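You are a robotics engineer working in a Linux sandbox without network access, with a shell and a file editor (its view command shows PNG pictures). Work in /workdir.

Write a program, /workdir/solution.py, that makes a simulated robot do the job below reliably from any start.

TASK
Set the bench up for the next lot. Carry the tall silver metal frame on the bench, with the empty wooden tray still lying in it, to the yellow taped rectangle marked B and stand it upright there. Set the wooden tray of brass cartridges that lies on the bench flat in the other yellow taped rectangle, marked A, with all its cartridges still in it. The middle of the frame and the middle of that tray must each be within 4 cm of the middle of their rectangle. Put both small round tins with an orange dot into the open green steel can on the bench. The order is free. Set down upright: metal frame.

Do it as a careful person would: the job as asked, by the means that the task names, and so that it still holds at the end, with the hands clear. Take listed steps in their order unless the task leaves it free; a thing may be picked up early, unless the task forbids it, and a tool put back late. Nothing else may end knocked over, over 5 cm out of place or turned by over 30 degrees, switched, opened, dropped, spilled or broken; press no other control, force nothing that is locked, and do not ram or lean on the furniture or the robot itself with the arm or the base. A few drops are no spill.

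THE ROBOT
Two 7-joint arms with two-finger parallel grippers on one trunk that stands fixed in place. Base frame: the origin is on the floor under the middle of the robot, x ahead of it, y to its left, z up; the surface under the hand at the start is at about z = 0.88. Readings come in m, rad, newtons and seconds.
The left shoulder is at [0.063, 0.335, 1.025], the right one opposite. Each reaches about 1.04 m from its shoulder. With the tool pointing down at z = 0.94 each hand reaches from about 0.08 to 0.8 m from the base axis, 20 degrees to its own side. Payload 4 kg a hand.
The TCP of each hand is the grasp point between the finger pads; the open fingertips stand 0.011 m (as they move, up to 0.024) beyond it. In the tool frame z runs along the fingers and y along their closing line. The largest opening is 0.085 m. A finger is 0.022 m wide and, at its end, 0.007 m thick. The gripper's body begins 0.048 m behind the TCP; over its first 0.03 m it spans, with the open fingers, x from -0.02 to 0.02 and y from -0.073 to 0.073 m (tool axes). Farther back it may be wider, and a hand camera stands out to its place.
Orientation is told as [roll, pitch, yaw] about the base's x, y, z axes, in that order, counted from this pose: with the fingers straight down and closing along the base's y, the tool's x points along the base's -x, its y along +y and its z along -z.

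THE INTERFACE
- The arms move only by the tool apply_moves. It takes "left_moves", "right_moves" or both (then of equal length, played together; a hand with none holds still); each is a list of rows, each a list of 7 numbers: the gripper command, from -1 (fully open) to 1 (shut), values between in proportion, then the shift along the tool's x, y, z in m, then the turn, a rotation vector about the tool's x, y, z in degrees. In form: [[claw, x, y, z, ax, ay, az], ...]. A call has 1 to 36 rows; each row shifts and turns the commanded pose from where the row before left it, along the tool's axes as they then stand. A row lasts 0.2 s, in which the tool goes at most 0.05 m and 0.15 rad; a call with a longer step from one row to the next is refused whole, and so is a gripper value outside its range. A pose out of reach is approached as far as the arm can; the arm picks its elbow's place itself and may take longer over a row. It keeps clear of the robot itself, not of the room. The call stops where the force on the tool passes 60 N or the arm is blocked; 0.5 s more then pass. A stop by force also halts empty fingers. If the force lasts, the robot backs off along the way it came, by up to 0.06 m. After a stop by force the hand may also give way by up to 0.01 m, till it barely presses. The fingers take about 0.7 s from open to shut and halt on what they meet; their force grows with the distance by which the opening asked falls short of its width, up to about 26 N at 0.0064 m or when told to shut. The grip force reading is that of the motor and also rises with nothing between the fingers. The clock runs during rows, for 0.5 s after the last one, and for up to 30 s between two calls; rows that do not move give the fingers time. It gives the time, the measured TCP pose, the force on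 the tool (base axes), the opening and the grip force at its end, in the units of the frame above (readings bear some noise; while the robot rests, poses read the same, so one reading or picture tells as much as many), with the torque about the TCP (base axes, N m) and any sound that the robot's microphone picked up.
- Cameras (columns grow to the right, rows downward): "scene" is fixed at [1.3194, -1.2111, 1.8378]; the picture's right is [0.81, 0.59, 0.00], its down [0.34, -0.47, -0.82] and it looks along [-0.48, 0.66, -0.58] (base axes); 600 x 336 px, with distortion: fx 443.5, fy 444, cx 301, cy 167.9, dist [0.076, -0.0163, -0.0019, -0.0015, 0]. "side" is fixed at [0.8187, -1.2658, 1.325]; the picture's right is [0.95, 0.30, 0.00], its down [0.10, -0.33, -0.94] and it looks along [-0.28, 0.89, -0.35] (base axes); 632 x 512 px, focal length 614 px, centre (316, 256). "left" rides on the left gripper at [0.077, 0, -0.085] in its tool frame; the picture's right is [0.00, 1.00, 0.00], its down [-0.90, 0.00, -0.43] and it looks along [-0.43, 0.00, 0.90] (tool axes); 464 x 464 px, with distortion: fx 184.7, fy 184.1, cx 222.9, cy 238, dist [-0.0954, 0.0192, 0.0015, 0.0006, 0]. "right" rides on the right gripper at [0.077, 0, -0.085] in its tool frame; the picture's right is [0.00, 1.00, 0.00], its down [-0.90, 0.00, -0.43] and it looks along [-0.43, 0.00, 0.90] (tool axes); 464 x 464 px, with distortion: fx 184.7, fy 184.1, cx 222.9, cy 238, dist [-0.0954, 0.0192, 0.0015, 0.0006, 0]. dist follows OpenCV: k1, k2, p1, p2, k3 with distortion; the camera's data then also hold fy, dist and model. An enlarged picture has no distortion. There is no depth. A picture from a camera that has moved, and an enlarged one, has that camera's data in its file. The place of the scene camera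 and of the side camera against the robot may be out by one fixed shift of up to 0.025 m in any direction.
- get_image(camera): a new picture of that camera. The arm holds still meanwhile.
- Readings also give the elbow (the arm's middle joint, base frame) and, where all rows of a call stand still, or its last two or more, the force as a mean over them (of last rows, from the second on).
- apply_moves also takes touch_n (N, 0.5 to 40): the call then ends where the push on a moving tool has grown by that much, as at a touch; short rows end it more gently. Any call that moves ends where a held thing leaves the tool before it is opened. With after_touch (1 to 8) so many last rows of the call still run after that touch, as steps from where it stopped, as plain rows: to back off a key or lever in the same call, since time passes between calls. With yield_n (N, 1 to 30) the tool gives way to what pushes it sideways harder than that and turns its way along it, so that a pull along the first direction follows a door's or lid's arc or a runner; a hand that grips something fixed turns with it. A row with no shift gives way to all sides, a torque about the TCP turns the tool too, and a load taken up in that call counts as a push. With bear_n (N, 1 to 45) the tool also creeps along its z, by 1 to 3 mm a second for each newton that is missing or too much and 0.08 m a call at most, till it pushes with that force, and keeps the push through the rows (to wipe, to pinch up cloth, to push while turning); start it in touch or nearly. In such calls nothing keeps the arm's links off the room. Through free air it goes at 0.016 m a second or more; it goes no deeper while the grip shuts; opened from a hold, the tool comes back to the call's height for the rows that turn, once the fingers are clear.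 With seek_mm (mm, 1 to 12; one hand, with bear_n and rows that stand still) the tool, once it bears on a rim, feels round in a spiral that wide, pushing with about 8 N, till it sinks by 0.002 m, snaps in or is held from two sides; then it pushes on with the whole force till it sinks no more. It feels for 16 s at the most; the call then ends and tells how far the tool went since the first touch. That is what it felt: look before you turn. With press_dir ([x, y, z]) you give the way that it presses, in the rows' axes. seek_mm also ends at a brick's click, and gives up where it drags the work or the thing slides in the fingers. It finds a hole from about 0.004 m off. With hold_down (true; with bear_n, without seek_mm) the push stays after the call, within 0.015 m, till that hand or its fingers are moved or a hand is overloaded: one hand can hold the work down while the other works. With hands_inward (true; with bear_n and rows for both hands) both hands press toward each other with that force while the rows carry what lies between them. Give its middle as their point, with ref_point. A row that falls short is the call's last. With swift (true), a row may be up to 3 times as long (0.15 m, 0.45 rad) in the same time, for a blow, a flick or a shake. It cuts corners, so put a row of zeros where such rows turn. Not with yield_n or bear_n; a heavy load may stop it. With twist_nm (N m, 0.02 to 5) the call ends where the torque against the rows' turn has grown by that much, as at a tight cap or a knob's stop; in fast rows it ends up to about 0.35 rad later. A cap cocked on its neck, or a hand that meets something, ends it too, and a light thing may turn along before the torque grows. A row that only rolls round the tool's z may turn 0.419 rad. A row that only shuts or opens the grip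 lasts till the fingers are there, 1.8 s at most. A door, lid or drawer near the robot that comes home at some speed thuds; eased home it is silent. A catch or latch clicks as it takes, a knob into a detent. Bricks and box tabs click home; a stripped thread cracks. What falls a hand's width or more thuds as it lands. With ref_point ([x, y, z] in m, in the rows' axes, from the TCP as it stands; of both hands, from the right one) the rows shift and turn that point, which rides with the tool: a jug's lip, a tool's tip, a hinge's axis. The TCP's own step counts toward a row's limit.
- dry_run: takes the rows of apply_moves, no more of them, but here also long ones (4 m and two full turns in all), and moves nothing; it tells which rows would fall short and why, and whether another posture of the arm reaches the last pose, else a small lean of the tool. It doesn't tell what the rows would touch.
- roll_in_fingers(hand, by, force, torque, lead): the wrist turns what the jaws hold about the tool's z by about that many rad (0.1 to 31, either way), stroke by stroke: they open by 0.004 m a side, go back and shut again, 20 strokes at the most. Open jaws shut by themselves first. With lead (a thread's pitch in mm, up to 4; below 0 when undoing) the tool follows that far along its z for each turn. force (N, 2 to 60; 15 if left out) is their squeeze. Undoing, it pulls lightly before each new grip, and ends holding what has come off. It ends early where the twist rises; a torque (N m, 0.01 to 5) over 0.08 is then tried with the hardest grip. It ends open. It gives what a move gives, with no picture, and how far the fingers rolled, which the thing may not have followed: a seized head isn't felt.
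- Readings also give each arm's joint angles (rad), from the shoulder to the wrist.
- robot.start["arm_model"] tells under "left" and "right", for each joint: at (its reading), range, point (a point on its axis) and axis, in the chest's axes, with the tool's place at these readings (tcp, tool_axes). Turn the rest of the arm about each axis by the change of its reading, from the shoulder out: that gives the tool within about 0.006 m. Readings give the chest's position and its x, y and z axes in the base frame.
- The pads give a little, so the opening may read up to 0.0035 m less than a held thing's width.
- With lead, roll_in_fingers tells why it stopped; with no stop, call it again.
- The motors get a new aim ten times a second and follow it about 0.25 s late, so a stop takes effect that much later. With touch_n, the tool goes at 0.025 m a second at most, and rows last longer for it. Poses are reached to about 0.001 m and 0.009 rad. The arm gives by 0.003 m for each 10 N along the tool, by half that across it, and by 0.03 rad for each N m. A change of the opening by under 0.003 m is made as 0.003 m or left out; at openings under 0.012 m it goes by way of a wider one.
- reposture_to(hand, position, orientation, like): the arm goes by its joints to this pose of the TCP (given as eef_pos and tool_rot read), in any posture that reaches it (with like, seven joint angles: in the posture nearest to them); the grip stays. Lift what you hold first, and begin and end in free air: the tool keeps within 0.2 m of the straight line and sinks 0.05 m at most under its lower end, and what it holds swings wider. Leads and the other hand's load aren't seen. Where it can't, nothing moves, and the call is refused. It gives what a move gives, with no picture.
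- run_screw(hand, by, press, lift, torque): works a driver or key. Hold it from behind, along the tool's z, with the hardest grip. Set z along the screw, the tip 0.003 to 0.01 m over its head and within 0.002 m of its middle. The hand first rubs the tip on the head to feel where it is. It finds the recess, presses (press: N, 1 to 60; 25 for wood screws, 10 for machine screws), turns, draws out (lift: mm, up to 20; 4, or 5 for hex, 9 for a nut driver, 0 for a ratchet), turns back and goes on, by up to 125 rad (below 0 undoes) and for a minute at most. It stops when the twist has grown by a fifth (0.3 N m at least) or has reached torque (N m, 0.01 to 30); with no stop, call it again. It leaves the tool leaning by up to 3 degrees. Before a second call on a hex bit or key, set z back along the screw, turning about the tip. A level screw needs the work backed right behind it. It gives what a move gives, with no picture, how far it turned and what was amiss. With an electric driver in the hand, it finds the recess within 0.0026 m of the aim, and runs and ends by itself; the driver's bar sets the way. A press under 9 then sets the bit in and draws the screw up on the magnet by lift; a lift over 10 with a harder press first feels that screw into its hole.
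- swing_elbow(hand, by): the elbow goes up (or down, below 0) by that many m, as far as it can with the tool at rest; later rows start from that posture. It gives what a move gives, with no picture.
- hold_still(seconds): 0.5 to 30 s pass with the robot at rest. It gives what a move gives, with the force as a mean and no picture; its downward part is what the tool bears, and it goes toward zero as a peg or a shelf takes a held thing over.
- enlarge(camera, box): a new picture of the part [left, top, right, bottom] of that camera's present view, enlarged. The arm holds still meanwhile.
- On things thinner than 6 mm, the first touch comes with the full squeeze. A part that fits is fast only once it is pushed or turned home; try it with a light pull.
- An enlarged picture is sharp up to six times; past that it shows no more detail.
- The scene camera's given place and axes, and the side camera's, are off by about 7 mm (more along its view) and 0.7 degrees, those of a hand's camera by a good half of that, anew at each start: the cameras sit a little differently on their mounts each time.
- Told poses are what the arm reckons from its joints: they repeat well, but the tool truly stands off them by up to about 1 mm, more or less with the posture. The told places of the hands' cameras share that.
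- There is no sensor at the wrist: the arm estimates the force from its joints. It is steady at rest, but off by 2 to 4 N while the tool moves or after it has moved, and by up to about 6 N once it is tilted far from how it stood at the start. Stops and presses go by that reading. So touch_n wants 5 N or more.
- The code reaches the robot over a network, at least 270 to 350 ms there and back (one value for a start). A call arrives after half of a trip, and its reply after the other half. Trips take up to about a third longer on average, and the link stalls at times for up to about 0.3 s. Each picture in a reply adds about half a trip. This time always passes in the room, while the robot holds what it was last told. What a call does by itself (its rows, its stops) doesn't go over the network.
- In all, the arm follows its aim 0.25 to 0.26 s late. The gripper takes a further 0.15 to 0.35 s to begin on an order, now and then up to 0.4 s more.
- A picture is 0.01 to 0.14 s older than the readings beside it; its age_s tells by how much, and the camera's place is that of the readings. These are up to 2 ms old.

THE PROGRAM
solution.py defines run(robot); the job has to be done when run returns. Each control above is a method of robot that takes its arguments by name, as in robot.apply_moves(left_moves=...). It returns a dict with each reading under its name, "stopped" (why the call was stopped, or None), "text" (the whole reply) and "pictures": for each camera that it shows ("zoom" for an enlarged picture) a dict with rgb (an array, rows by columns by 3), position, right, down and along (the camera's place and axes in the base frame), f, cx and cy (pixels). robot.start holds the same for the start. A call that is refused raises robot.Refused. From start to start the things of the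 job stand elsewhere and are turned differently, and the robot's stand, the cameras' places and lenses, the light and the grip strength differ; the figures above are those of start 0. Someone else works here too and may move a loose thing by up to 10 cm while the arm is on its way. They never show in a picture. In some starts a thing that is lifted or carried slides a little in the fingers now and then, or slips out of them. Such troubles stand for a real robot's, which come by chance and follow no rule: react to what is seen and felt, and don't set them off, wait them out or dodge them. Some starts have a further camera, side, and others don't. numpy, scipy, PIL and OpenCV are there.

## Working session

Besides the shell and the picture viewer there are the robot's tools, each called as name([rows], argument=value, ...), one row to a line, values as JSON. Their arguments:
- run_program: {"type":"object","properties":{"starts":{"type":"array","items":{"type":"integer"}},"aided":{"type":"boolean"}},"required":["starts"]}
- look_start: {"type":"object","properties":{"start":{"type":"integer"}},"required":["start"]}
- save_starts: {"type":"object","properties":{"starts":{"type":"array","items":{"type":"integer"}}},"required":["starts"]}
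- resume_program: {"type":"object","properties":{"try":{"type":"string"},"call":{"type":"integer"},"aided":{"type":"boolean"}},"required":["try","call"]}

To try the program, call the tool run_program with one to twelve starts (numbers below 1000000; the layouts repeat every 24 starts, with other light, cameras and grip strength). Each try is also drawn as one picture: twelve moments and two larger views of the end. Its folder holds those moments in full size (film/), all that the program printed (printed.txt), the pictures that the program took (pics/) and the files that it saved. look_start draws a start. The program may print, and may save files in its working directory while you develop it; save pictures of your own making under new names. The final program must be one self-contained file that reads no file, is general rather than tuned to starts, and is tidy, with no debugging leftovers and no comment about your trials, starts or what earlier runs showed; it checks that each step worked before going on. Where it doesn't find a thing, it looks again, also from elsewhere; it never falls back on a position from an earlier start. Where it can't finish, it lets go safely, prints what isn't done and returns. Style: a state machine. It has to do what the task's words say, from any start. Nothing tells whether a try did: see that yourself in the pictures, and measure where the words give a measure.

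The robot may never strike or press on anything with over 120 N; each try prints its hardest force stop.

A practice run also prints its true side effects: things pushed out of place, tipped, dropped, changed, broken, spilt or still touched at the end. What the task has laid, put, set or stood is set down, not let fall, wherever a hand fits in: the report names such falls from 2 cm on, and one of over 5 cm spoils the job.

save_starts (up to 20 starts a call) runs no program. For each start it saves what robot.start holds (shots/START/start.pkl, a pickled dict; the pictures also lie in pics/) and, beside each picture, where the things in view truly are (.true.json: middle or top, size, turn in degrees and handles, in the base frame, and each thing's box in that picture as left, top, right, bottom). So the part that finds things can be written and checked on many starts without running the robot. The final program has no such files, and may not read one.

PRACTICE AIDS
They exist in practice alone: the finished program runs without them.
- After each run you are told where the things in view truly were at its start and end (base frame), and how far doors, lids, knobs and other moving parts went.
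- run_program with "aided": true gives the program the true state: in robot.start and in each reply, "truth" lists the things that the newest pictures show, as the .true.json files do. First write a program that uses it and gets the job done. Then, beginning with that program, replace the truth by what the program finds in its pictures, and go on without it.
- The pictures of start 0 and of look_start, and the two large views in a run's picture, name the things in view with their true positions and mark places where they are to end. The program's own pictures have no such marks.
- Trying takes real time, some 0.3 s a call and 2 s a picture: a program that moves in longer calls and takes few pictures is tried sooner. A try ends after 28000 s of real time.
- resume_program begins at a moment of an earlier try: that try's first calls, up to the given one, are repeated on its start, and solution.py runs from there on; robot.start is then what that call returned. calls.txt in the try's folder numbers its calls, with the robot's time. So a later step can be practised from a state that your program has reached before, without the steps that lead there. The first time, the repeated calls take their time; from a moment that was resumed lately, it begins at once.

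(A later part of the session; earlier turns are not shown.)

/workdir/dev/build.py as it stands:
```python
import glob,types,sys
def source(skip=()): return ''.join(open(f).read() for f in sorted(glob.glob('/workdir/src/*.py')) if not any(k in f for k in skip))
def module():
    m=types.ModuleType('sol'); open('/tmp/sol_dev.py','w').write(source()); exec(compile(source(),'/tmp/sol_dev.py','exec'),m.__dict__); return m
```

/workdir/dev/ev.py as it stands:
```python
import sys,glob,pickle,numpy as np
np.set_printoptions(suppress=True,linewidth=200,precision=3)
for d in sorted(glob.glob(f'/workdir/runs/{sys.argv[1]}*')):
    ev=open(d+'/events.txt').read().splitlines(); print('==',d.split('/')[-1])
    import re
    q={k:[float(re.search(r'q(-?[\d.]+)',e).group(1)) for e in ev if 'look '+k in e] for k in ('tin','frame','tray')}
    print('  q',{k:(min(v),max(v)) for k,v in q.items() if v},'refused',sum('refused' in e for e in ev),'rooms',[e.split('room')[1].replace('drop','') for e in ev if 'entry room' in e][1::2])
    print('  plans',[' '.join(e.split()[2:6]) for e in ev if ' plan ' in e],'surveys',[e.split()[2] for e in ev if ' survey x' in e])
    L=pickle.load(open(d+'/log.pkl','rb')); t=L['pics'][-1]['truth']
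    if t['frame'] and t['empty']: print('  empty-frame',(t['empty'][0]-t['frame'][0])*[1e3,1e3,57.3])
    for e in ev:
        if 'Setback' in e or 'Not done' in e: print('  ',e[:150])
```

run_program(starts=[108,109,110,111,112,113,114,115,116,117,118,119])

```text
start 108: the program ran to its end; ended at 449 s after 207 calls; force stops 0; side effects: none; picture: runs/030_start108/film.png
truly, at the start (base frame, m): metal frame middle [0.537, -0.095, 1.045], turned -54.0 degrees; taped spot B top [0.85, 0.07, 0.88], turned -90.0 degrees; part-filled wooden tray middle [0.664, -0.56, 0.893], turned 117.0 degrees; taped spot A top [0.85, -0.2, 0.88], turned -90.0 degrees; orange-dot desiccant tin middle [0.622, 0.419, 0.887], turned 116.0 degrees; lot 2208 steel can top [0.85, 0.31, 0.883], turned 90.0 degrees; orange-dot desiccant tin middle [0.445, 0.448, 0.887], turned 133.0 degrees; empty wooden tray middle [0.537, -0.095, 0.897], turned -54.0 degrees
truly, at the end (base frame, m): metal frame middle [0.845, 0.067, 1.045], turned -72.0 degrees; taped spot B top [0.85, 0.07, 0.88], turned -90.0 degrees; part-filled wooden tray middle [0.849, -0.195, 0.893], turned 90.0 degrees; taped spot A top [0.85, -0.2, 0.88], turned -90.0 degrees; orange-dot desiccant tin middle [0.857, 0.292, 0.891], turned 43.0 degrees; lot 2208 steel can top [0.85, 0.31, 0.883], turned 90.0 degrees; orange-dot desiccant tin middle [0.797, 0.291, 0.891], turned 126.0 degrees
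truly, parts that move: can lid turns from 0 (shut) to 103 (open) degrees: 103 at the start, 103 to 103 on the way, 103 at the end; can latch turns from 0 (shut) to 70 (open) degrees: -0 at the start, -0 to -0 on the way, -0 at the end; bench scale tare button slides from 0 (shut) to 2 (open) mm: -0 at the start, -0 to -0 on the way, -0 at the end; left bench drawer slides from 0 (shut) to 360 (open) mm: 0 at the start, 0 to 0 on the way, 0 at the end; right bench drawer slides from 0 (shut) to 360 (open) mm: 0 at the start, 0 to 0 on the way, 0 at the end
@207 The bench is set up.
real 528 cpu 64

start 109: the program ran to its end; ended at 433 s after 193 calls; force stops 0; side effects: none; picture: runs/030_start109/film.png
truly, at the start (base frame, m): metal frame middle [0.425, 0.117, 1.045], turned -133.0 degrees; taped spot B top [0.8, 0.12, 0.88], turned -90.0 degrees; part-filled wooden tray middle [0.59, -0.437, 0.893], turned 180.0 degrees; taped spot A top [0.8, -0.15, 0.88], turned -90.0 degrees; orange-dot desiccant tin middle [0.4, 0.416, 0.887], turned 106.0 degrees; orange-dot desiccant tin middle [0.486, 0.594, 0.887], turned -3.0 degrees; empty wooden tray middle [0.425, 0.117, 0.897], turned -133.0 degrees
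truly, at the end (base frame, m): metal frame middle [0.798, 0.122, 1.045], turned -110.0 degrees; taped spot B top [0.8, 0.12, 0.88], turned -90.0 degrees; part-filled wooden tray middle [0.802, -0.152, 0.893], turned 90.0 degrees; taped spot A top [0.8, -0.15, 0.88], turned -90.0 degrees; orange-dot desiccant tin middle [0.784, 0.326, 0.891], turned 88.0 degrees; lot 2208 steel can top [0.786, 0.342, 0.883], turned 85.0 degrees; orange-dot desiccant tin middle [0.732, 0.357, 0.891], turned -43.0 degrees
truly, parts that move: can latch turns from 0 (shut) to 70 (open) degrees: -0 at the start, -0 to -0 on the way, -0 at the end; bench scale tare button slides from 0 (shut) to 2 (open) mm: -0 at the start, -0 to -0 on the way, -0 at the end; can lid turns from 0 (shut) to 103 (open) degrees: 103 at the start, 103 to 103 on the way, 103 at the end; left bench drawer slides from 0 (shut) to 360 (open) mm: 0 at the start, 0 to 0 on the way, 0 at the end
@193 The bench is set up.
real 570 cpu 75

start 110: the program ran to its end; ended at 479 s after 197 calls; force stops 0; side effects: none; picture: runs/030_start110/film.png
truly, at the start (base frame, m): metal frame middle [0.448, -0.08, 1.045], turned 164.0 degrees; taped spot B top [0.8, 0.12, 0.88], turned -90.0 degrees; part-filled wooden tray middle [0.666, -0.47, 0.893], turned 59.0 degrees; taped spot A top [0.8, -0.15, 0.88], turned -90.0 degrees; orange-dot desiccant tin middle [0.434, 0.213, 0.887], turned 178.0 degrees; lot 2208 steel can top [0.8, 0.36, 0.883], turned 90.0 degrees; orange-dot desiccant tin middle [0.433, 0.493, 0.887], turned -113.0 degrees; empty wooden tray middle [0.448, -0.08, 0.897], turned 164.0 degrees
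truly, at the end (base frame, m): metal frame middle [0.791, 0.119, 1.045], turned 117.0 degrees; taped spot B top [0.8, 0.12, 0.88], turned -90.0 degrees; part-filled wooden tray middle [0.801, -0.152, 0.893], turned 90.0 degrees; taped spot A top [0.8, -0.15, 0.88], turned -90.0 degrees; orange-dot desiccant tin middle [0.792, 0.342, 0.891], turned -85.0 degrees; lot 2208 steel can top [0.8, 0.36, 0.883], turned 90.0 degrees; orange-dot desiccant tin middle [0.735, 0.339, 0.891], turned -115.0 degrees
truly, parts that move: can lid turns from 0 (shut) to 103 (open) degrees: 103 at the start, 103 to 103 on the way, 103 at the end; can latch turns from 0 (shut) to 70 (open) degrees: -0 at the start, -0 to -0 on the way, -0 at the end; bench scale tare button slides from 0 (shut) to 2 (open) mm: -0 at the start, -0 to -0 on the way, -0 at the end; left bench drawer slides from 0 (shut) to 360 (open) mm: 0 at the start, 0 to 0 on the way, 0 at the end; counter zero button slides from 0 (shut) to 4 (open) mm: -0 at the start, -0 to -0 on the way, -0 at the end; reset button slides from 0 (shut) to 4 (open) mm: -0 at the start, -0 to -0 on the way, -0 at the end; emergency stop slides from 0 (shut) to 8 (open) mm: 0 at the start, 0 to 0 on the way, 0 at the end; tray belt direction switch turns from -45 (shut) to 45 (open) degrees: -45 at the start, -45 to -45 on the way, -45 at the end
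@64 bring_tin heard: thud
@64 Setback in bring_tin: stopped (left hand): the held thing left the tool; the commanded pose is now the measure
@85 Setback in bring_tin: stopped in row 5 (left hand): the held thing left the tool; the commanded pose is now th
@197 The bench is set up.
real 625 cpu 85

start 111: the program ran to its end; ended at 437 s after 198 calls; force stops 0; side effects: none; picture: runs/030_start111/film.png
truly, at the start (base frame, m): metal frame middle [0.402, -0.192, 1.045], turned -37.0 degrees; taped spot B top [0.75, 0.02, 0.88], turned -90.0 degrees; part-filled wooden tray middle [0.465, -0.504, 0.893], turned -121.0 degrees; taped spot A top [0.75, -0.25, 0.88], turned -90.0 degrees; orange-dot desiccant tin middle [0.337, 0.012, 0.887], turned -34.0 degrees; lot 2208 steel can top [0.75, 0.26, 0.883], turned 90.0 degrees; orange-dot desiccant tin middle [0.478, 0.136, 0.887], turned -87.0 degrees; empty wooden tray middle [0.402, -0.192, 0.897], turned -37.0 degrees; brass cartridge middle [0.391, -0.459, 0.893], turned -29.0 degrees; brass cartridge middle [0.373, -0.448, 0.893], turned -29.0 degrees
truly, at the end (base frame, m): metal frame middle [0.754, 0.018, 1.045], turned -57.0 degrees; taped spot B top [0.75, 0.02, 0.88], turned -90.0 degrees; part-filled wooden tray middle [0.755, -0.249, 0.893], turned -90.0 degrees; taped spot A top [0.75, -0.25, 0.88], turned -90.0 degrees; orange-dot desiccant tin middle [0.766, 0.273, 0.891], turned 8.0 degrees; lot 2208 steel can top [0.75, 0.26, 0.883], turned 90.0 degrees; orange-dot desiccant tin middle [0.693, 0.241, 0.891], turned -56.0 degrees
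truly, parts that move: can lid turns from 0 (shut) to 103 (open) degrees: 103 at the start, 103 to 103 on the way, 103 at the end; can latch turns from 0 (shut) to 70 (open) degrees: -0 at the start, -0 to -0 on the way, -0 at the end; bench scale tare button slides from 0 (shut) to 2 (open) mm: -0 at the start, -0 to -0 on the way, -0 at the end; left bench drawer slides from 0 (shut) to 360 (open) mm: 0 at the start, 0 to 0 on the way, 0 at the end
@198 The bench is set up.
real 542 cpu 68

start 112: the program ran to its end; ended at 578 s after 249 calls; force stops 0; side effects: none; picture: runs/030_start112/film.png
truly, at the start (base frame, m): metal frame middle [0.455, -0.157, 1.045], turned 84.0 degrees; taped spot B top [0.8, 0.07, 0.88], turned -90.0 degrees; part-filled wooden tray middle [0.467, -0.571, 0.893], turned 158.0 degrees; taped spot A top [0.8, -0.2, 0.88], turned -90.0 degrees; orange-dot desiccant tin middle [0.48, 0.164, 0.887], turned -131.0 degrees; lot 2208 steel can top [0.737, 0.279, 0.883], turned -83.0 degrees; orange-dot desiccant tin middle [0.547, 0.484, 0.887], turned -110.0 degrees; can lid middle [0.548, 0.255, 1.209], turned to 103.0 degrees (shut 0.0, open 103.0); can latch middle [0.556, 0.256, 1.372], turned to -0.0 degrees (shut 0.0, open 70.0); empty wooden tray middle [0.455, -0.157, 0.897], turned 84.0 degrees
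truly, at the end (base frame, m): metal frame middle [0.794, 0.063, 1.045], turned 122.0 degrees; taped spot B top [0.8, 0.07, 0.88], turned -90.0 degrees; part-filled wooden tray middle [0.802, -0.202, 0.893], turned 90.0 degrees; taped spot A top [0.8, -0.2, 0.88], turned -90.0 degrees; orange-dot desiccant tin middle [0.658, 0.248, 0.891], turned -119.0 degrees; lot 2208 steel can top [0.737, 0.279, 0.883], turned -83.0 degrees; orange-dot desiccant tin middle [0.719, 0.256, 0.891], turned -109.0 degrees; can latch middle [0.556, 0.256, 1.372], turned to -0.0 degrees (shut 0.0, open 70.0); can lid middle [0.548, 0.255, 1.209], turned to 103.0 degrees (shut 0.0, open 103.0)
truly, parts that move: can lid turns from 0 (shut) to 103 (open) degrees: 103 at the start, 103 to 103 on the way, 103 at the end; can latch turns from 0 (shut) to 70 (open) degrees: -0 at the start, -0 to -0 on the way, -0 at the end; bench scale tare button slides from 0 (shut) to 2 (open) mm: -0 at the start, -0 to -0 on the way, -0 at the end; left bench drawer slides from 0 (shut) to 360 (open) mm: 0 at the start, 0 to 0 on the way, 0 at the end; reset button slides from 0 (shut) to 4 (open) mm: -0 at the start, -0 to -0 on the way, -0 at the end; right bench drawer slides from 0 (shut) to 360 (open) mm: 0 at the start, 0 to 0 on the way, 0 at the end
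@118 Setback in carry_frame: the hand does not bear the frame's weight
@249 The bench is set up.
real 817 cpu 116

start 113: the program ran to its end; ended at 561 s after 246 calls; force stops 0; side effects: none; picture: runs/030_start113/film.png
truly, at the start (base frame, m): metal frame middle [0.441, -0.105, 1.045], turned 1.0 degrees; taped spot B top [0.75, 0.07, 0.88], turned -90.0 degrees; part-filled wooden tray middle [0.419, -0.582, 0.893], turned -91.0 degrees; taped spot A top [0.75, -0.2, 0.88], turned -90.0 degrees; orange-dot desiccant tin middle [0.475, 0.09, 0.887], turned 129.0 degrees; orange-dot desiccant tin middle [0.472, 0.408, 0.887], turned -1.0 degrees; empty wooden tray middle [0.441, -0.105, 0.897], turned 1.0 degrees
truly, at the end (base frame, m): metal frame middle [0.754, 0.051, 1.045], turned 64.0 degrees; taped spot B top [0.75, 0.07, 0.88], turned -90.0 degrees; part-filled wooden tray middle [0.752, -0.2, 0.893], turned -91.0 degrees; taped spot A top [0.75, -0.2, 0.88], turned -90.0 degrees; orange-dot desiccant tin middle [0.749, 0.246, 0.891], turned 154.0 degrees; lot 2208 steel can top [0.808, 0.264, 0.883], turned 88.0 degrees; orange-dot desiccant tin middle [0.796, 0.251, 0.899], turned -84.0 degrees
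truly, parts that move: can lid turns from 0 (shut) to 103 (open) degrees: 103 at the start, 103 to 103 on the way, 103 at the end; bench scale tare button slides from 0 (shut) to 2 (open) mm: -0 at the start, -0 to -0 on the way, -0 at the end; left bench drawer slides from 0 (shut) to 360 (open) mm: 0 at the start, 0 to 0 on the way, 0 at the end; can latch turns from 0 (shut) to 70 (open) degrees: -0 at the start, -0 to -0 on the way, -0 at the end
@38 bring_tin heard: thud
@38 Setback in bring_tin: stopped (left hand): the held thing left the tool; the commanded pose is now the measure
@246 The bench is set up.
real 696 cpu 101

start 114: the program ran to its end; ended at 359 s after 156 calls; force stops 0; side effects: none; picture: runs/030_start114/film.png
truly, at the start (base frame, m): metal frame middle [0.627, 0.074, 1.045], turned -175.0 degrees; taped spot B top [0.85, 0.07, 0.88], turned -90.0 degrees; part-filled wooden tray middle [0.716, -0.564, 0.893], turned -5.0 degrees; taped spot A top [0.85, -0.2, 0.88], turned -90.0 degrees; orange-dot desiccant tin middle [0.466, 0.059, 0.887], turned 166.0 degrees; lot 2208 steel can top [0.85, 0.31, 0.883], turned 90.0 degrees; orange-dot desiccant tin middle [0.603, 0.456, 0.887], turned 94.0 degrees
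truly, at the end (base frame, m): metal frame middle [0.847, 0.071, 1.045], turned -131.0 degrees; taped spot B top [0.85, 0.07, 0.88], turned -90.0 degrees; part-filled wooden tray middle [0.848, -0.202, 0.893], turned 90.0 degrees; taped spot A top [0.85, -0.2, 0.88], turned -90.0 degrees; orange-dot desiccant tin middle [0.841, 0.326, 0.891], turned -18.0 degrees; lot 2208 steel can top [0.85, 0.31, 0.883], turned 90.0 degrees; orange-dot desiccant tin middle [0.8, 0.29, 0.891], turned 55.0 degrees
truly, parts that move: bench scale tare button slides from 0 (shut) to 2 (open) mm: -0 at the start, -0 to -0 on the way, -0 at the end; left bench drawer slides from 0 (shut) to 360 (open) mm: 0 at the start, 0 to 0 on the way, 0 at the end; can lid turns from 0 (shut) to 103 (open) degrees: 103 at the start, 103 to 103 on the way, 103 at the end; can latch turns from 0 (shut) to 70 (open) degrees: -0 at the start, -0 to -0 on the way, -0 at the end; right bench drawer slides from 0 (shut) to 360 (open) mm: 0 at the start, 0 to 0 on the way, 0 at the end
@156 The bench is set up.
real 433 cpu 61

start 115: the program ran to its end; ended at 630 s after 259 calls; force stops 0; side effects: none; picture: runs/030_start115/film.png
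truly, at the start (base frame, m): metal frame middle [0.49, -0.019, 1.045], turned -134.0 degrees; taped spot B top [0.8, 0.07, 0.88], turned -90.0 degrees; part-filled wooden tray middle [0.594, -0.608, 0.893], turned -100.0 degrees; taped spot A top [0.8, -0.2, 0.88], turned -90.0 degrees; orange-dot desiccant tin middle [0.476, 0.182, 0.887], turned 29.0 degrees; orange-dot desiccant tin middle [0.524, 0.283, 0.887], turned 178.0 degrees; can lid middle [0.66, 0.304, 1.209], turned to 103.0 degrees (shut 0.0, open 103.0); can latch middle [0.668, 0.303, 1.372], turned to -0.0 degrees (shut 0.0, open 70.0); empty wooden tray middle [0.49, -0.019, 0.897], turned -134.0 degrees
truly, at the end (base frame, m): metal frame middle [0.799, 0.055, 1.045], turned 122.0 degrees; taped spot B top [0.8, 0.07, 0.88], turned -90.0 degrees; part-filled wooden tray middle [0.804, -0.2, 0.893], turned -90.0 degrees; taped spot A top [0.8, -0.2, 0.88], turned -90.0 degrees; orange-dot desiccant tin middle [0.801, 0.336, 0.905], turned 21.0 degrees; orange-dot desiccant tin middle [0.805, 0.335, 0.891], turned 135.0 degrees; can latch middle [0.668, 0.303, 1.372], turned to -0.0 degrees (shut 0.0, open 70.0); can lid middle [0.66, 0.303, 1.209], turned to 103.0 degrees (shut 0.0, open 103.0)
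truly, parts that move: can lid turns from 0 (shut) to 103 (open) degrees: 103 at the start, 103 to 103 on the way, 103 at the end; can latch turns from 0 (shut) to 70 (open) degrees: -0 at the start, -0 to -0 on the way, -0 at the end; bench scale tare button slides from 0 (shut) to 2 (open) mm: -0 at the start, -0 to -0 on the way, -0 at the end; left bench drawer slides from 0 (shut) to 360 (open) mm: 0 at the start, 0 to 0 on the way, 0 at the end; reset button slides from 0 (shut) to 4 (open) mm: -0 at the start, -0 to -0 on the way, -0 at the end; spray bottle trigger turns from 0 (shut) to 20 (open) degrees: -0 at the start, -0 to -0 on the way, -0 at the end; right bench drawer slides from 0 (shut) to 360 (open) mm: 0 at the start, 0 to 0 on the way, 0 at the end
@258 The bench is set up.
real 823 cpu 144

start 116: the program ran to its end; ended at 457 s after 196 calls; force stops 0; side effects: orange-dot desiccant tin was let fall 3 cm into its place; picture: runs/030_start116/film.png
truly, at the start (base frame, m): metal frame middle [0.641, 0.088, 1.045], turned 9.0 degrees; taped spot B top [0.85, 0.07, 0.88], turned -90.0 degrees; part-filled wooden tray middle [0.706, -0.588, 0.893], turned -166.0 degrees; taped spot A top [0.85, -0.2, 0.88], turned -90.0 degrees; orange-dot desiccant tin middle [0.445, 0.003, 0.887], turned -118.0 degrees; orange-dot desiccant tin middle [0.512, 0.37, 0.887], turned -127.0 degrees
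truly, at the end (base frame, m): metal frame middle [0.848, 0.054, 1.045], turned -66.0 degrees; taped spot B top [0.85, 0.07, 0.88], turned -90.0 degrees; part-filled wooden tray middle [0.849, -0.202, 0.893], turned -91.0 degrees; taped spot A top [0.85, -0.2, 0.88], turned -90.0 degrees; orange-dot desiccant tin middle [0.99, 0.272, 0.905], turned -101.0 degrees; orange-dot desiccant tin middle [1.0, 0.266, 0.891], turned -160.0 degrees
truly, parts that move: can lid turns from 0 (shut) to 103 (open) degrees: 103 at the start, 103 to 103 on the way, 103 at the end; can latch turns from 0 (shut) to 70 (open) degrees: -0 at the start, -0 to -0 on the way, -0 at the end; left bench drawer slides from 0 (shut) to 360 (open) mm: 0 at the start, 0 to 0 on the way, 0 at the end; bench scale tare button slides from 0 (shut) to 2 (open) mm: -0 at the start, -0 to -0 on the way, -0 at the end; right bench drawer slides from 0 (shut) to 360 (open) mm: 0 at the start, 0 to 0 on the way, 0 at the end; tray belt jog button slides from 0 (shut) to 4 (open) mm: -0 at the start, -0 to -0 on the way, -0 at the end; grey belt start button slides from 0 (shut) to 4 (open) mm: -0 at the start, -0 to -0 on the way, -0 at the end
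@196 The bench is set up.
real 569 cpu 71

start 117: the program ran to its end; ended at 512 s after 221 calls; force stops 0; side effects: none; picture: runs/030_start117/film.png
truly, at the start (base frame, m): metal frame middle [0.44, -0.225, 1.045], turned 116.0 degrees; taped spot B top [0.8, 0.07, 0.88], turned -90.0 degrees; part-filled wooden tray middle [0.762, -0.412, 0.893], turned -92.0 degrees; taped spot A top [0.8, -0.2, 0.88], turned -90.0 degrees; orange-dot desiccant tin middle [0.518, 0.105, 0.887], turned 155.0 degrees; orange-dot desiccant tin middle [0.574, 0.188, 0.887], turned 3.0 degrees; empty wooden tray middle [0.44, -0.225, 0.897], turned 116.0 degrees
truly, at the end (base frame, m): metal frame middle [0.795, 0.059, 1.045], turned 110.0 degrees; taped spot B top [0.8, 0.07, 0.88], turned -90.0 degrees; part-filled wooden tray middle [0.8, -0.202, 0.893], turned -90.0 degrees; taped spot A top [0.8, -0.2, 0.88], turned -90.0 degrees; orange-dot desiccant tin middle [0.726, 0.262, 0.891], turned -159.0 degrees; lot 2208 steel can top [0.782, 0.278, 0.883], turned 84.0 degrees; orange-dot desiccant tin middle [0.78, 0.293, 0.891], turned -40.0 degrees
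truly, parts that move: can latch turns from 0 (shut) to 70 (open) degrees: -0 at the start, -0 to -0 on the way, -0 at the end; can lid turns from 0 (shut) to 103 (open) degrees: 103 at the start, 103 to 103 on the way, 103 at the end; bench scale tare button slides from 0 (shut) to 2 (open) mm: -0 at the start, -0 to -0 on the way, -0 at the end; left bench drawer slides from 0 (shut) to 360 (open) mm: 0 at the start, 0 to 0 on the way, 0 at the end; right bench drawer slides from 0 (shut) to 360 (open) mm: 0 at the start, 0 to 0 on the way, 0 at the end
@65 Setback in grasp: the jaws are 0.000 m apart, so they do not hold the tin
@221 The bench is set up.
real 648 cpu 92

start 118: the program ran to its end; ended at 453 s after 192 calls; force stops 0; side effects: none; picture: runs/030_start118/film.png
truly, at the start (base frame, m): metal frame middle [0.458, 0.061, 1.045], turned 68.0 degrees; taped spot B top [0.8, 0.07, 0.88], turned -90.0 degrees; part-filled wooden tray middle [0.537, -0.315, 0.893], turned -29.0 degrees; taped spot A top [0.8, -0.2, 0.88], turned -90.0 degrees; orange-dot desiccant tin middle [0.562, 0.238, 0.887], turned 90.0 degrees; orange-dot desiccant tin middle [0.501, 0.546, 0.887], turned 148.0 degrees; empty wooden tray middle [0.458, 0.061, 0.897], turned 68.0 degrees; brass cartridge middle [0.578, -0.239, 0.893], turned 64.0 degrees; brass cartridge middle [0.558, -0.277, 0.893], turned 64.0 degrees; brass cartridge middle [0.516, -0.353, 0.893], turned 64.0 degrees
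truly, at the end (base frame, m): metal frame middle [0.8, 0.077, 1.045], turned 65.0 degrees; taped spot B top [0.8, 0.07, 0.88], turned -90.0 degrees; part-filled wooden tray middle [0.799, -0.194, 0.893], turned -90.0 degrees; taped spot A top [0.8, -0.2, 0.88], turned -90.0 degrees; orange-dot desiccant tin middle [0.808, 0.324, 0.891], turned 84.0 degrees; lot 2208 steel can top [0.8, 0.31, 0.883], turned 90.0 degrees; orange-dot desiccant tin middle [0.748, 0.289, 0.891], turned 122.0 degrees
truly, parts that move: bench scale tare button slides from 0 (shut) to 2 (open) mm: -0 at the start, -0 to -0 on the way, -0 at the end; left bench drawer slides from 0 (shut) to 360 (open) mm: 0 at the start, 0 to 0 on the way, 0 at the end; can lid turns from 0 (shut) to 103 (open) degrees: 103 at the start, 103 to 103 on the way, 103 at the end; can latch turns from 0 (shut) to 70 (open) degrees: -0 at the start, -0 to -0 on the way, -0 at the end
@192 The bench is set up.
real 577 cpu 76

start 119: the program ran to its end; ended at 596 s after 256 calls; force stops 0; side effects: none; picture: runs/030_start119/film.png
truly, at the start (base frame, m): metal frame middle [0.519, -0.111, 1.045], turned 174.0 degrees; taped spot B top [0.75, 0.07, 0.88], turned -90.0 degrees; part-filled wooden tray middle [0.569, -0.568, 0.893], turned 91.0 degrees; taped spot A top [0.75, -0.2, 0.88], turned -90.0 degrees; orange-dot desiccant tin middle [0.482, 0.166, 0.887], turned 61.0 degrees; orange-dot desiccant tin middle [0.367, 0.378, 0.887], turned -21.0 degrees; empty wooden tray middle [0.519, -0.111, 0.897], turned 174.0 degrees
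truly, at the end (base frame, m): metal frame middle [0.747, 0.078, 1.045], turned -115.0 degrees; taped spot B top [0.75, 0.07, 0.88], turned -90.0 degrees; part-filled wooden tray middle [0.747, -0.2, 0.893], turned 89.0 degrees; taped spot A top [0.75, -0.2, 0.88], turned -90.0 degrees; orange-dot desiccant tin middle [0.791, 0.259, 0.891], turned 81.0 degrees; lot 2208 steel can top [0.849, 0.278, 0.883], turned 89.0 degrees; orange-dot desiccant tin middle [0.85, 0.259, 0.891], turned -46.0 degrees
truly, parts that move: bench scale tare button slides from 0 (shut) to 2 (open) mm: -0 at the start, -0 to -0 on the way, -0 at the end; can lid turns from 0 (shut) to 103 (open) degrees: 103 at the start, 103 to 103 on the way, 103 at the end; left bench drawer slides from 0 (shut) to 360 (open) mm: 0 at the start, 0 to 0 on the way, 0 at the end; can latch turns from 0 (shut) to 70 (open) degrees: -0 at the start, -0 to -0 on the way, -0 at the end; reset button slides from 0 (shut) to 4 (open) mm: -0 at the start, -0 to -0 on the way, -0 at the end
@66 bring_tin heard: thud
@66 Setback in bring_tin: stopped (left hand): the held thing left the tool; the commanded pose is now the measure
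@87 Setback in bring_tin: stopped in row 5 (left hand): the held thing left the tool; the commanded pose is now th
@137 Setback in carry_frame: the hand does not bear the frame's weight
@256 The bench is set up.
real 767 cpu 129
```

```bash
cd /workdir; ls; ls src dev; wc -l src/*.py; cat dev/mk.py; python3 dev/ev.py 030 | head -80
```

```text
dev
old
pics
runs
shots
solution.py
src
start0
v
dev:
build.py
calls.py
col.py
drop.py
e1.py
e2.py
e3.py
e4.py
e5.py
e6.py
ed.py
ev.py
feas.py
kin.py
lg.py
mk.py
mont.py
mounts.pkl
ov.py
par.sh
replay.py
slips.py
surv.py
t_a.py
t_can.py
t_cancheck.py
t_cc2.py
t_col2.py
t_d2.py
t_d3.py
t_d4.py
t_d5.py
t_d6.py
t_dims.py
t_disc.py
t_fd.py
t_ff.py
t_find.py
t_fr2.py
t_mount.py
t_plan.py
t_r2.py
t_route.py
t_side.py
t_tau.py
t_td.py
t_tin.py
t_tray.py
t_tray2.py
t_tray3.py
t_w.py
tail.py
traypics.pkl
truth.py
v1.py
v2.py
v3.py
v4.py
v5.py
v6.py
vis.py
x1.py
x_tail.py
xlib.py

src:
10_base.py
20_arm.py
30_view.py
40_find.py
50_handling.py
55_entry.py
60_hand.py
70_scene.py
80_job.py
  209 src/10_base.py
  174 src/20_arm.py
  174 src/30_view.py
  252 src/40_find.py
  153 src/50_handling.py
   83 src/55_entry.py
  133 src/60_hand.py
  152 src/70_scene.py
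  348 src/80_job.py
 1678 total
import sys,re; sys.path.insert(0,'/workdir/dev')
from build import source
s=source()
if 'final' not in sys.argv:
    job=s[s.index('class Job'):]; job=job[job.index('# States that look'):job.index('# Planning')]
    s+='\nSTATES = %r\n'%re.findall(r'def (\w+)\(self\)',job)+open('/workdir/dev/tail.py').read()
if 'final' not in sys.argv: s+='\nJob.MOST_PLANS, Job.MOST_SETBACKS = 14, 16\n'
if 'notins' in sys.argv: s+='\nJob.plan_tin = lambda self: []\n'
compile(s,'solution.py','exec'); open('/workdir/solution.py','w').write(s); print(len(s.splitlines()),'lines')
== 030_start108
  q {'tin': (0.71, 0.84), 'frame': (0.37, 0.53), 'tray': (0.71, 0.75)} refused 0 rooms [' [ 9. 30.]  0.010', ' [ 9. 33.]  0.014']
  plans ['tin 0.051 left 2.7', 'tin 0.051 left 3.1', 'frame 0.057 right 5.2', 'tray 0.004 right 2.8'] surveys ['x1', 'x1', 'x4', 'x1', 'x1']
== 030_start109
  q {'tin': (0.7, 0.82), 'frame': (0.35, 0.51), 'tray': (0.73, 0.77)} refused 0 rooms [' [ 8. 41.]  0.009', ' [ 9. 48.]  0.013']
  plans ['tin 0.051 left 2.3', 'tin 0.051 left 2.5', 'frame 0.064 right 5.5', 'frame 0.057 left 4.5', 'tray 0.004 right 3.3'] surveys ['x1', 'x1', 'x1', 'x1', 'x1', 'x1']
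== 030_start110
  q {'tin': (0.7, 0.85), 'frame': (0.39, 0.4), 'tray': (0.64, 0.69)} refused 0 rooms [' [ 9. 28.]  0.010', ' [ 9. 31.]  0.012', ' [ 9. 31.]  0.012']
  plans ['tin 0.051 left 2.4', 'tin 0.051 left 2.0', 'tin 0.051 left 2.1', 'tin 0.051 left 2.3', 'frame 0.057 right 6.6', 'tray 0.004 right 2.3'] surveys ['x1', 'x1', 'x1', 'x1', 'x1', 'x1', 'x1']
   @64 Setback in bring_tin: stopped (left hand): the held thing left the tool; the commanded pose is now the measured one
   @85 Setback in bring_tin: stopped in row 5 (left hand): the held thing left the tool; the commanded pose is now the measured one
== 030_start111
  q {'tin': (0.68, 0.8), 'frame': (0.4, 0.51), 'tray': (0.62, 0.72)} refused 0 rooms [' [ 9. 29.]  0.010', ' [ 9. 28.]  0.009']
  plans ['tin 0.051 left 1.9', 'tin 0.051 left 3.6', 'frame 0.057 right 5.3', 'tray 0.004 right 2.9'] surveys ['x2', 'x2', 'x2', 'x1', 'x1']
== 030_start112
  q {'tin': (0.7, 0.84), 'frame': (0.35, 0.54), 'tray': (0.74, 0.75)} refused 0 rooms [' [10. 24.]  0.010', ' [10. 21.]  0.012']
  plans ['tin 0.051 left 2.6', 'tin 0.051 left 4.8', 'frame 0.064 left 6.7', 'frame 0.064 left 6.9', 'frame 0.057 right 5.6', 'tray 0.004 right 3.0'] surveys ['x1', 'x1', 'x1', 'x1', 'x1', 'x1', 'x2']
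   @118 Setback in carry_frame: the hand does not bear the frame's weight
== 030_start113
  q {'tin': (0.63, 0.83), 'frame': (0.33, 0.5), 'tray': (0.7, 0.72)} refused 0 rooms [' [ 9. 67.]  0.010', ' [ 9. 69.]  0.011']
  plans ['tin 0.051 left 2.3', 'tin 0.051 left 2.6', 'tin 0.051 left 10.6', 'frame 0.064 right 6.7', 'frame 0.057 left 5.8', 'tray 0.004 right 2.6'] surveys ['x1', 'x1', 'x1', 'x1', 'x1', 'x1', 'x1']
   @38 Setback in bring_tin: stopped (left hand): the held thing left the tool; the commanded pose is now the measured one
== 030_start114
  q {'tin': (0.57, 0.8), 'frame': (0.43, 0.55), 'tray': (0.64, 0.7)} refused 0 rooms [' [ 9. 31.]  0.011', ' [ 9. 29.]  0.013']
  plans ['tin 0.051 left 2.3', 'tin 0.051 left 4.5', 'frame 0.057 left 6.3', 'tray 0.004 right 3.6'] surveys ['x1', 'x1', 'x1', 'x1', 'x1']
== 030_start115
  q {'tin': (0.73, 0.83), 'frame': (0.37, 0.53), 'tray': (0.69, 0.72)} refused 1 rooms [' [-0.  0.]  0.031', ' [-0.  0.]  0.031']
  plans ['tin 0.051 left 2.9', 'tin 0.051 left 3.6', 'frame 0.064 right 13.8', 'frame 0.064 right 6.6', 'frame 0.057 right 5.6', 'tray 0.004 right 3.5'] surveys ['x1', 'x1', 'x1', 'x1', 'x1', 'x1', 'x1']
== 030_start116
  q {'tin': (0.68, 0.81), 'frame': (0.32, 0.46), 'tray': (0.7, 0.71)} refused 0 rooms [' [ 1. 67.]  0.031', ' [ 0. 67.]  0.032']
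  plans ['tin 0.051 left 3.1', 'tin 0.051 left 3.0', 'frame 0.064 left 6.0', 'frame 0.057 right 5.0', 'tray 0.004 right 4.6'] surveys ['x1', 'x1', 'x1', 'x1', 'x1', 'x1']
== 030_start117
  q {'tin': (0.75, 0.83), 'frame': (0.32, 0.52), 'tray': (0.68, 0.68)} refused 0 rooms [' [ 9. 62.]  0.010', ' [ 9. 63.]  0.009']
  plans ['tin 0.051 left 2.1', 'tin 0.051 left 3.9', 'tin 0.051 left 3.5', 'frame 0.064 left 7.9', 'frame 0.057 right 6.9', 'tray 0.004 right 3.1'] surveys ['x1', 'x1', 'x1', 'x1', 'x1', 'x1', 'x1']
   @65 Setback in grasp: the jaws are 0.000 m apart, so they do not hold the tin
== 030_start118
  q {'tin': (0.58, 0.75), 'frame': (0.37, 0.52), 'tray': (0.62, 0.71)} refused 0 rooms [' [ 9. 33.]  0.010', ' [ 9. 34.]  0.010']
  plans ['tin 0.051 left 2.1', 'tin 0.051 left 2.7', 'frame 0.064 right 5.4', 'frame 0.057 left 4.4', 'tray 0.004 right 2.9'] surveys ['x1', 'x1', 'x1', 'x1', 'x1', 'x1']
== 030_start119
  q {'tin': (0.71, 0.84), 'frame': (0.31, 0.54), 'tray': (0.69, 0.73)} refused 0 rooms [' [ 9. 62.]  0.010', ' [ 9. 64.]  0.014', ' [ 9. 65.]  0.014']
  plans ['tin 0.051 left 2.7', 'tin 0.051 left 3.0', 'tin 0.051 left 2.3', 'tin 0.051 left 2.5', 'frame 0.064 right 5.5', 'frame 0.064 right 5.5', 'frame 0.057 left 4.4', 'tray 0.004 right 2.0'] surveys ['x1', 'x1', 'x1', 'x1', 'x1', 'x1', 'x1', 'x1', 'x1']
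   @66 Setback in bring_tin: stopped (left hand): the held thing left the tool; the commanded pose is now the measured one
   @87 Setback in bring_tin: stopped in row 5 (left hand): the held thing left the tool; the commanded pose is now the measured one
   @137 Setback in carry_frame: the hand does not bear the frame's weight
```

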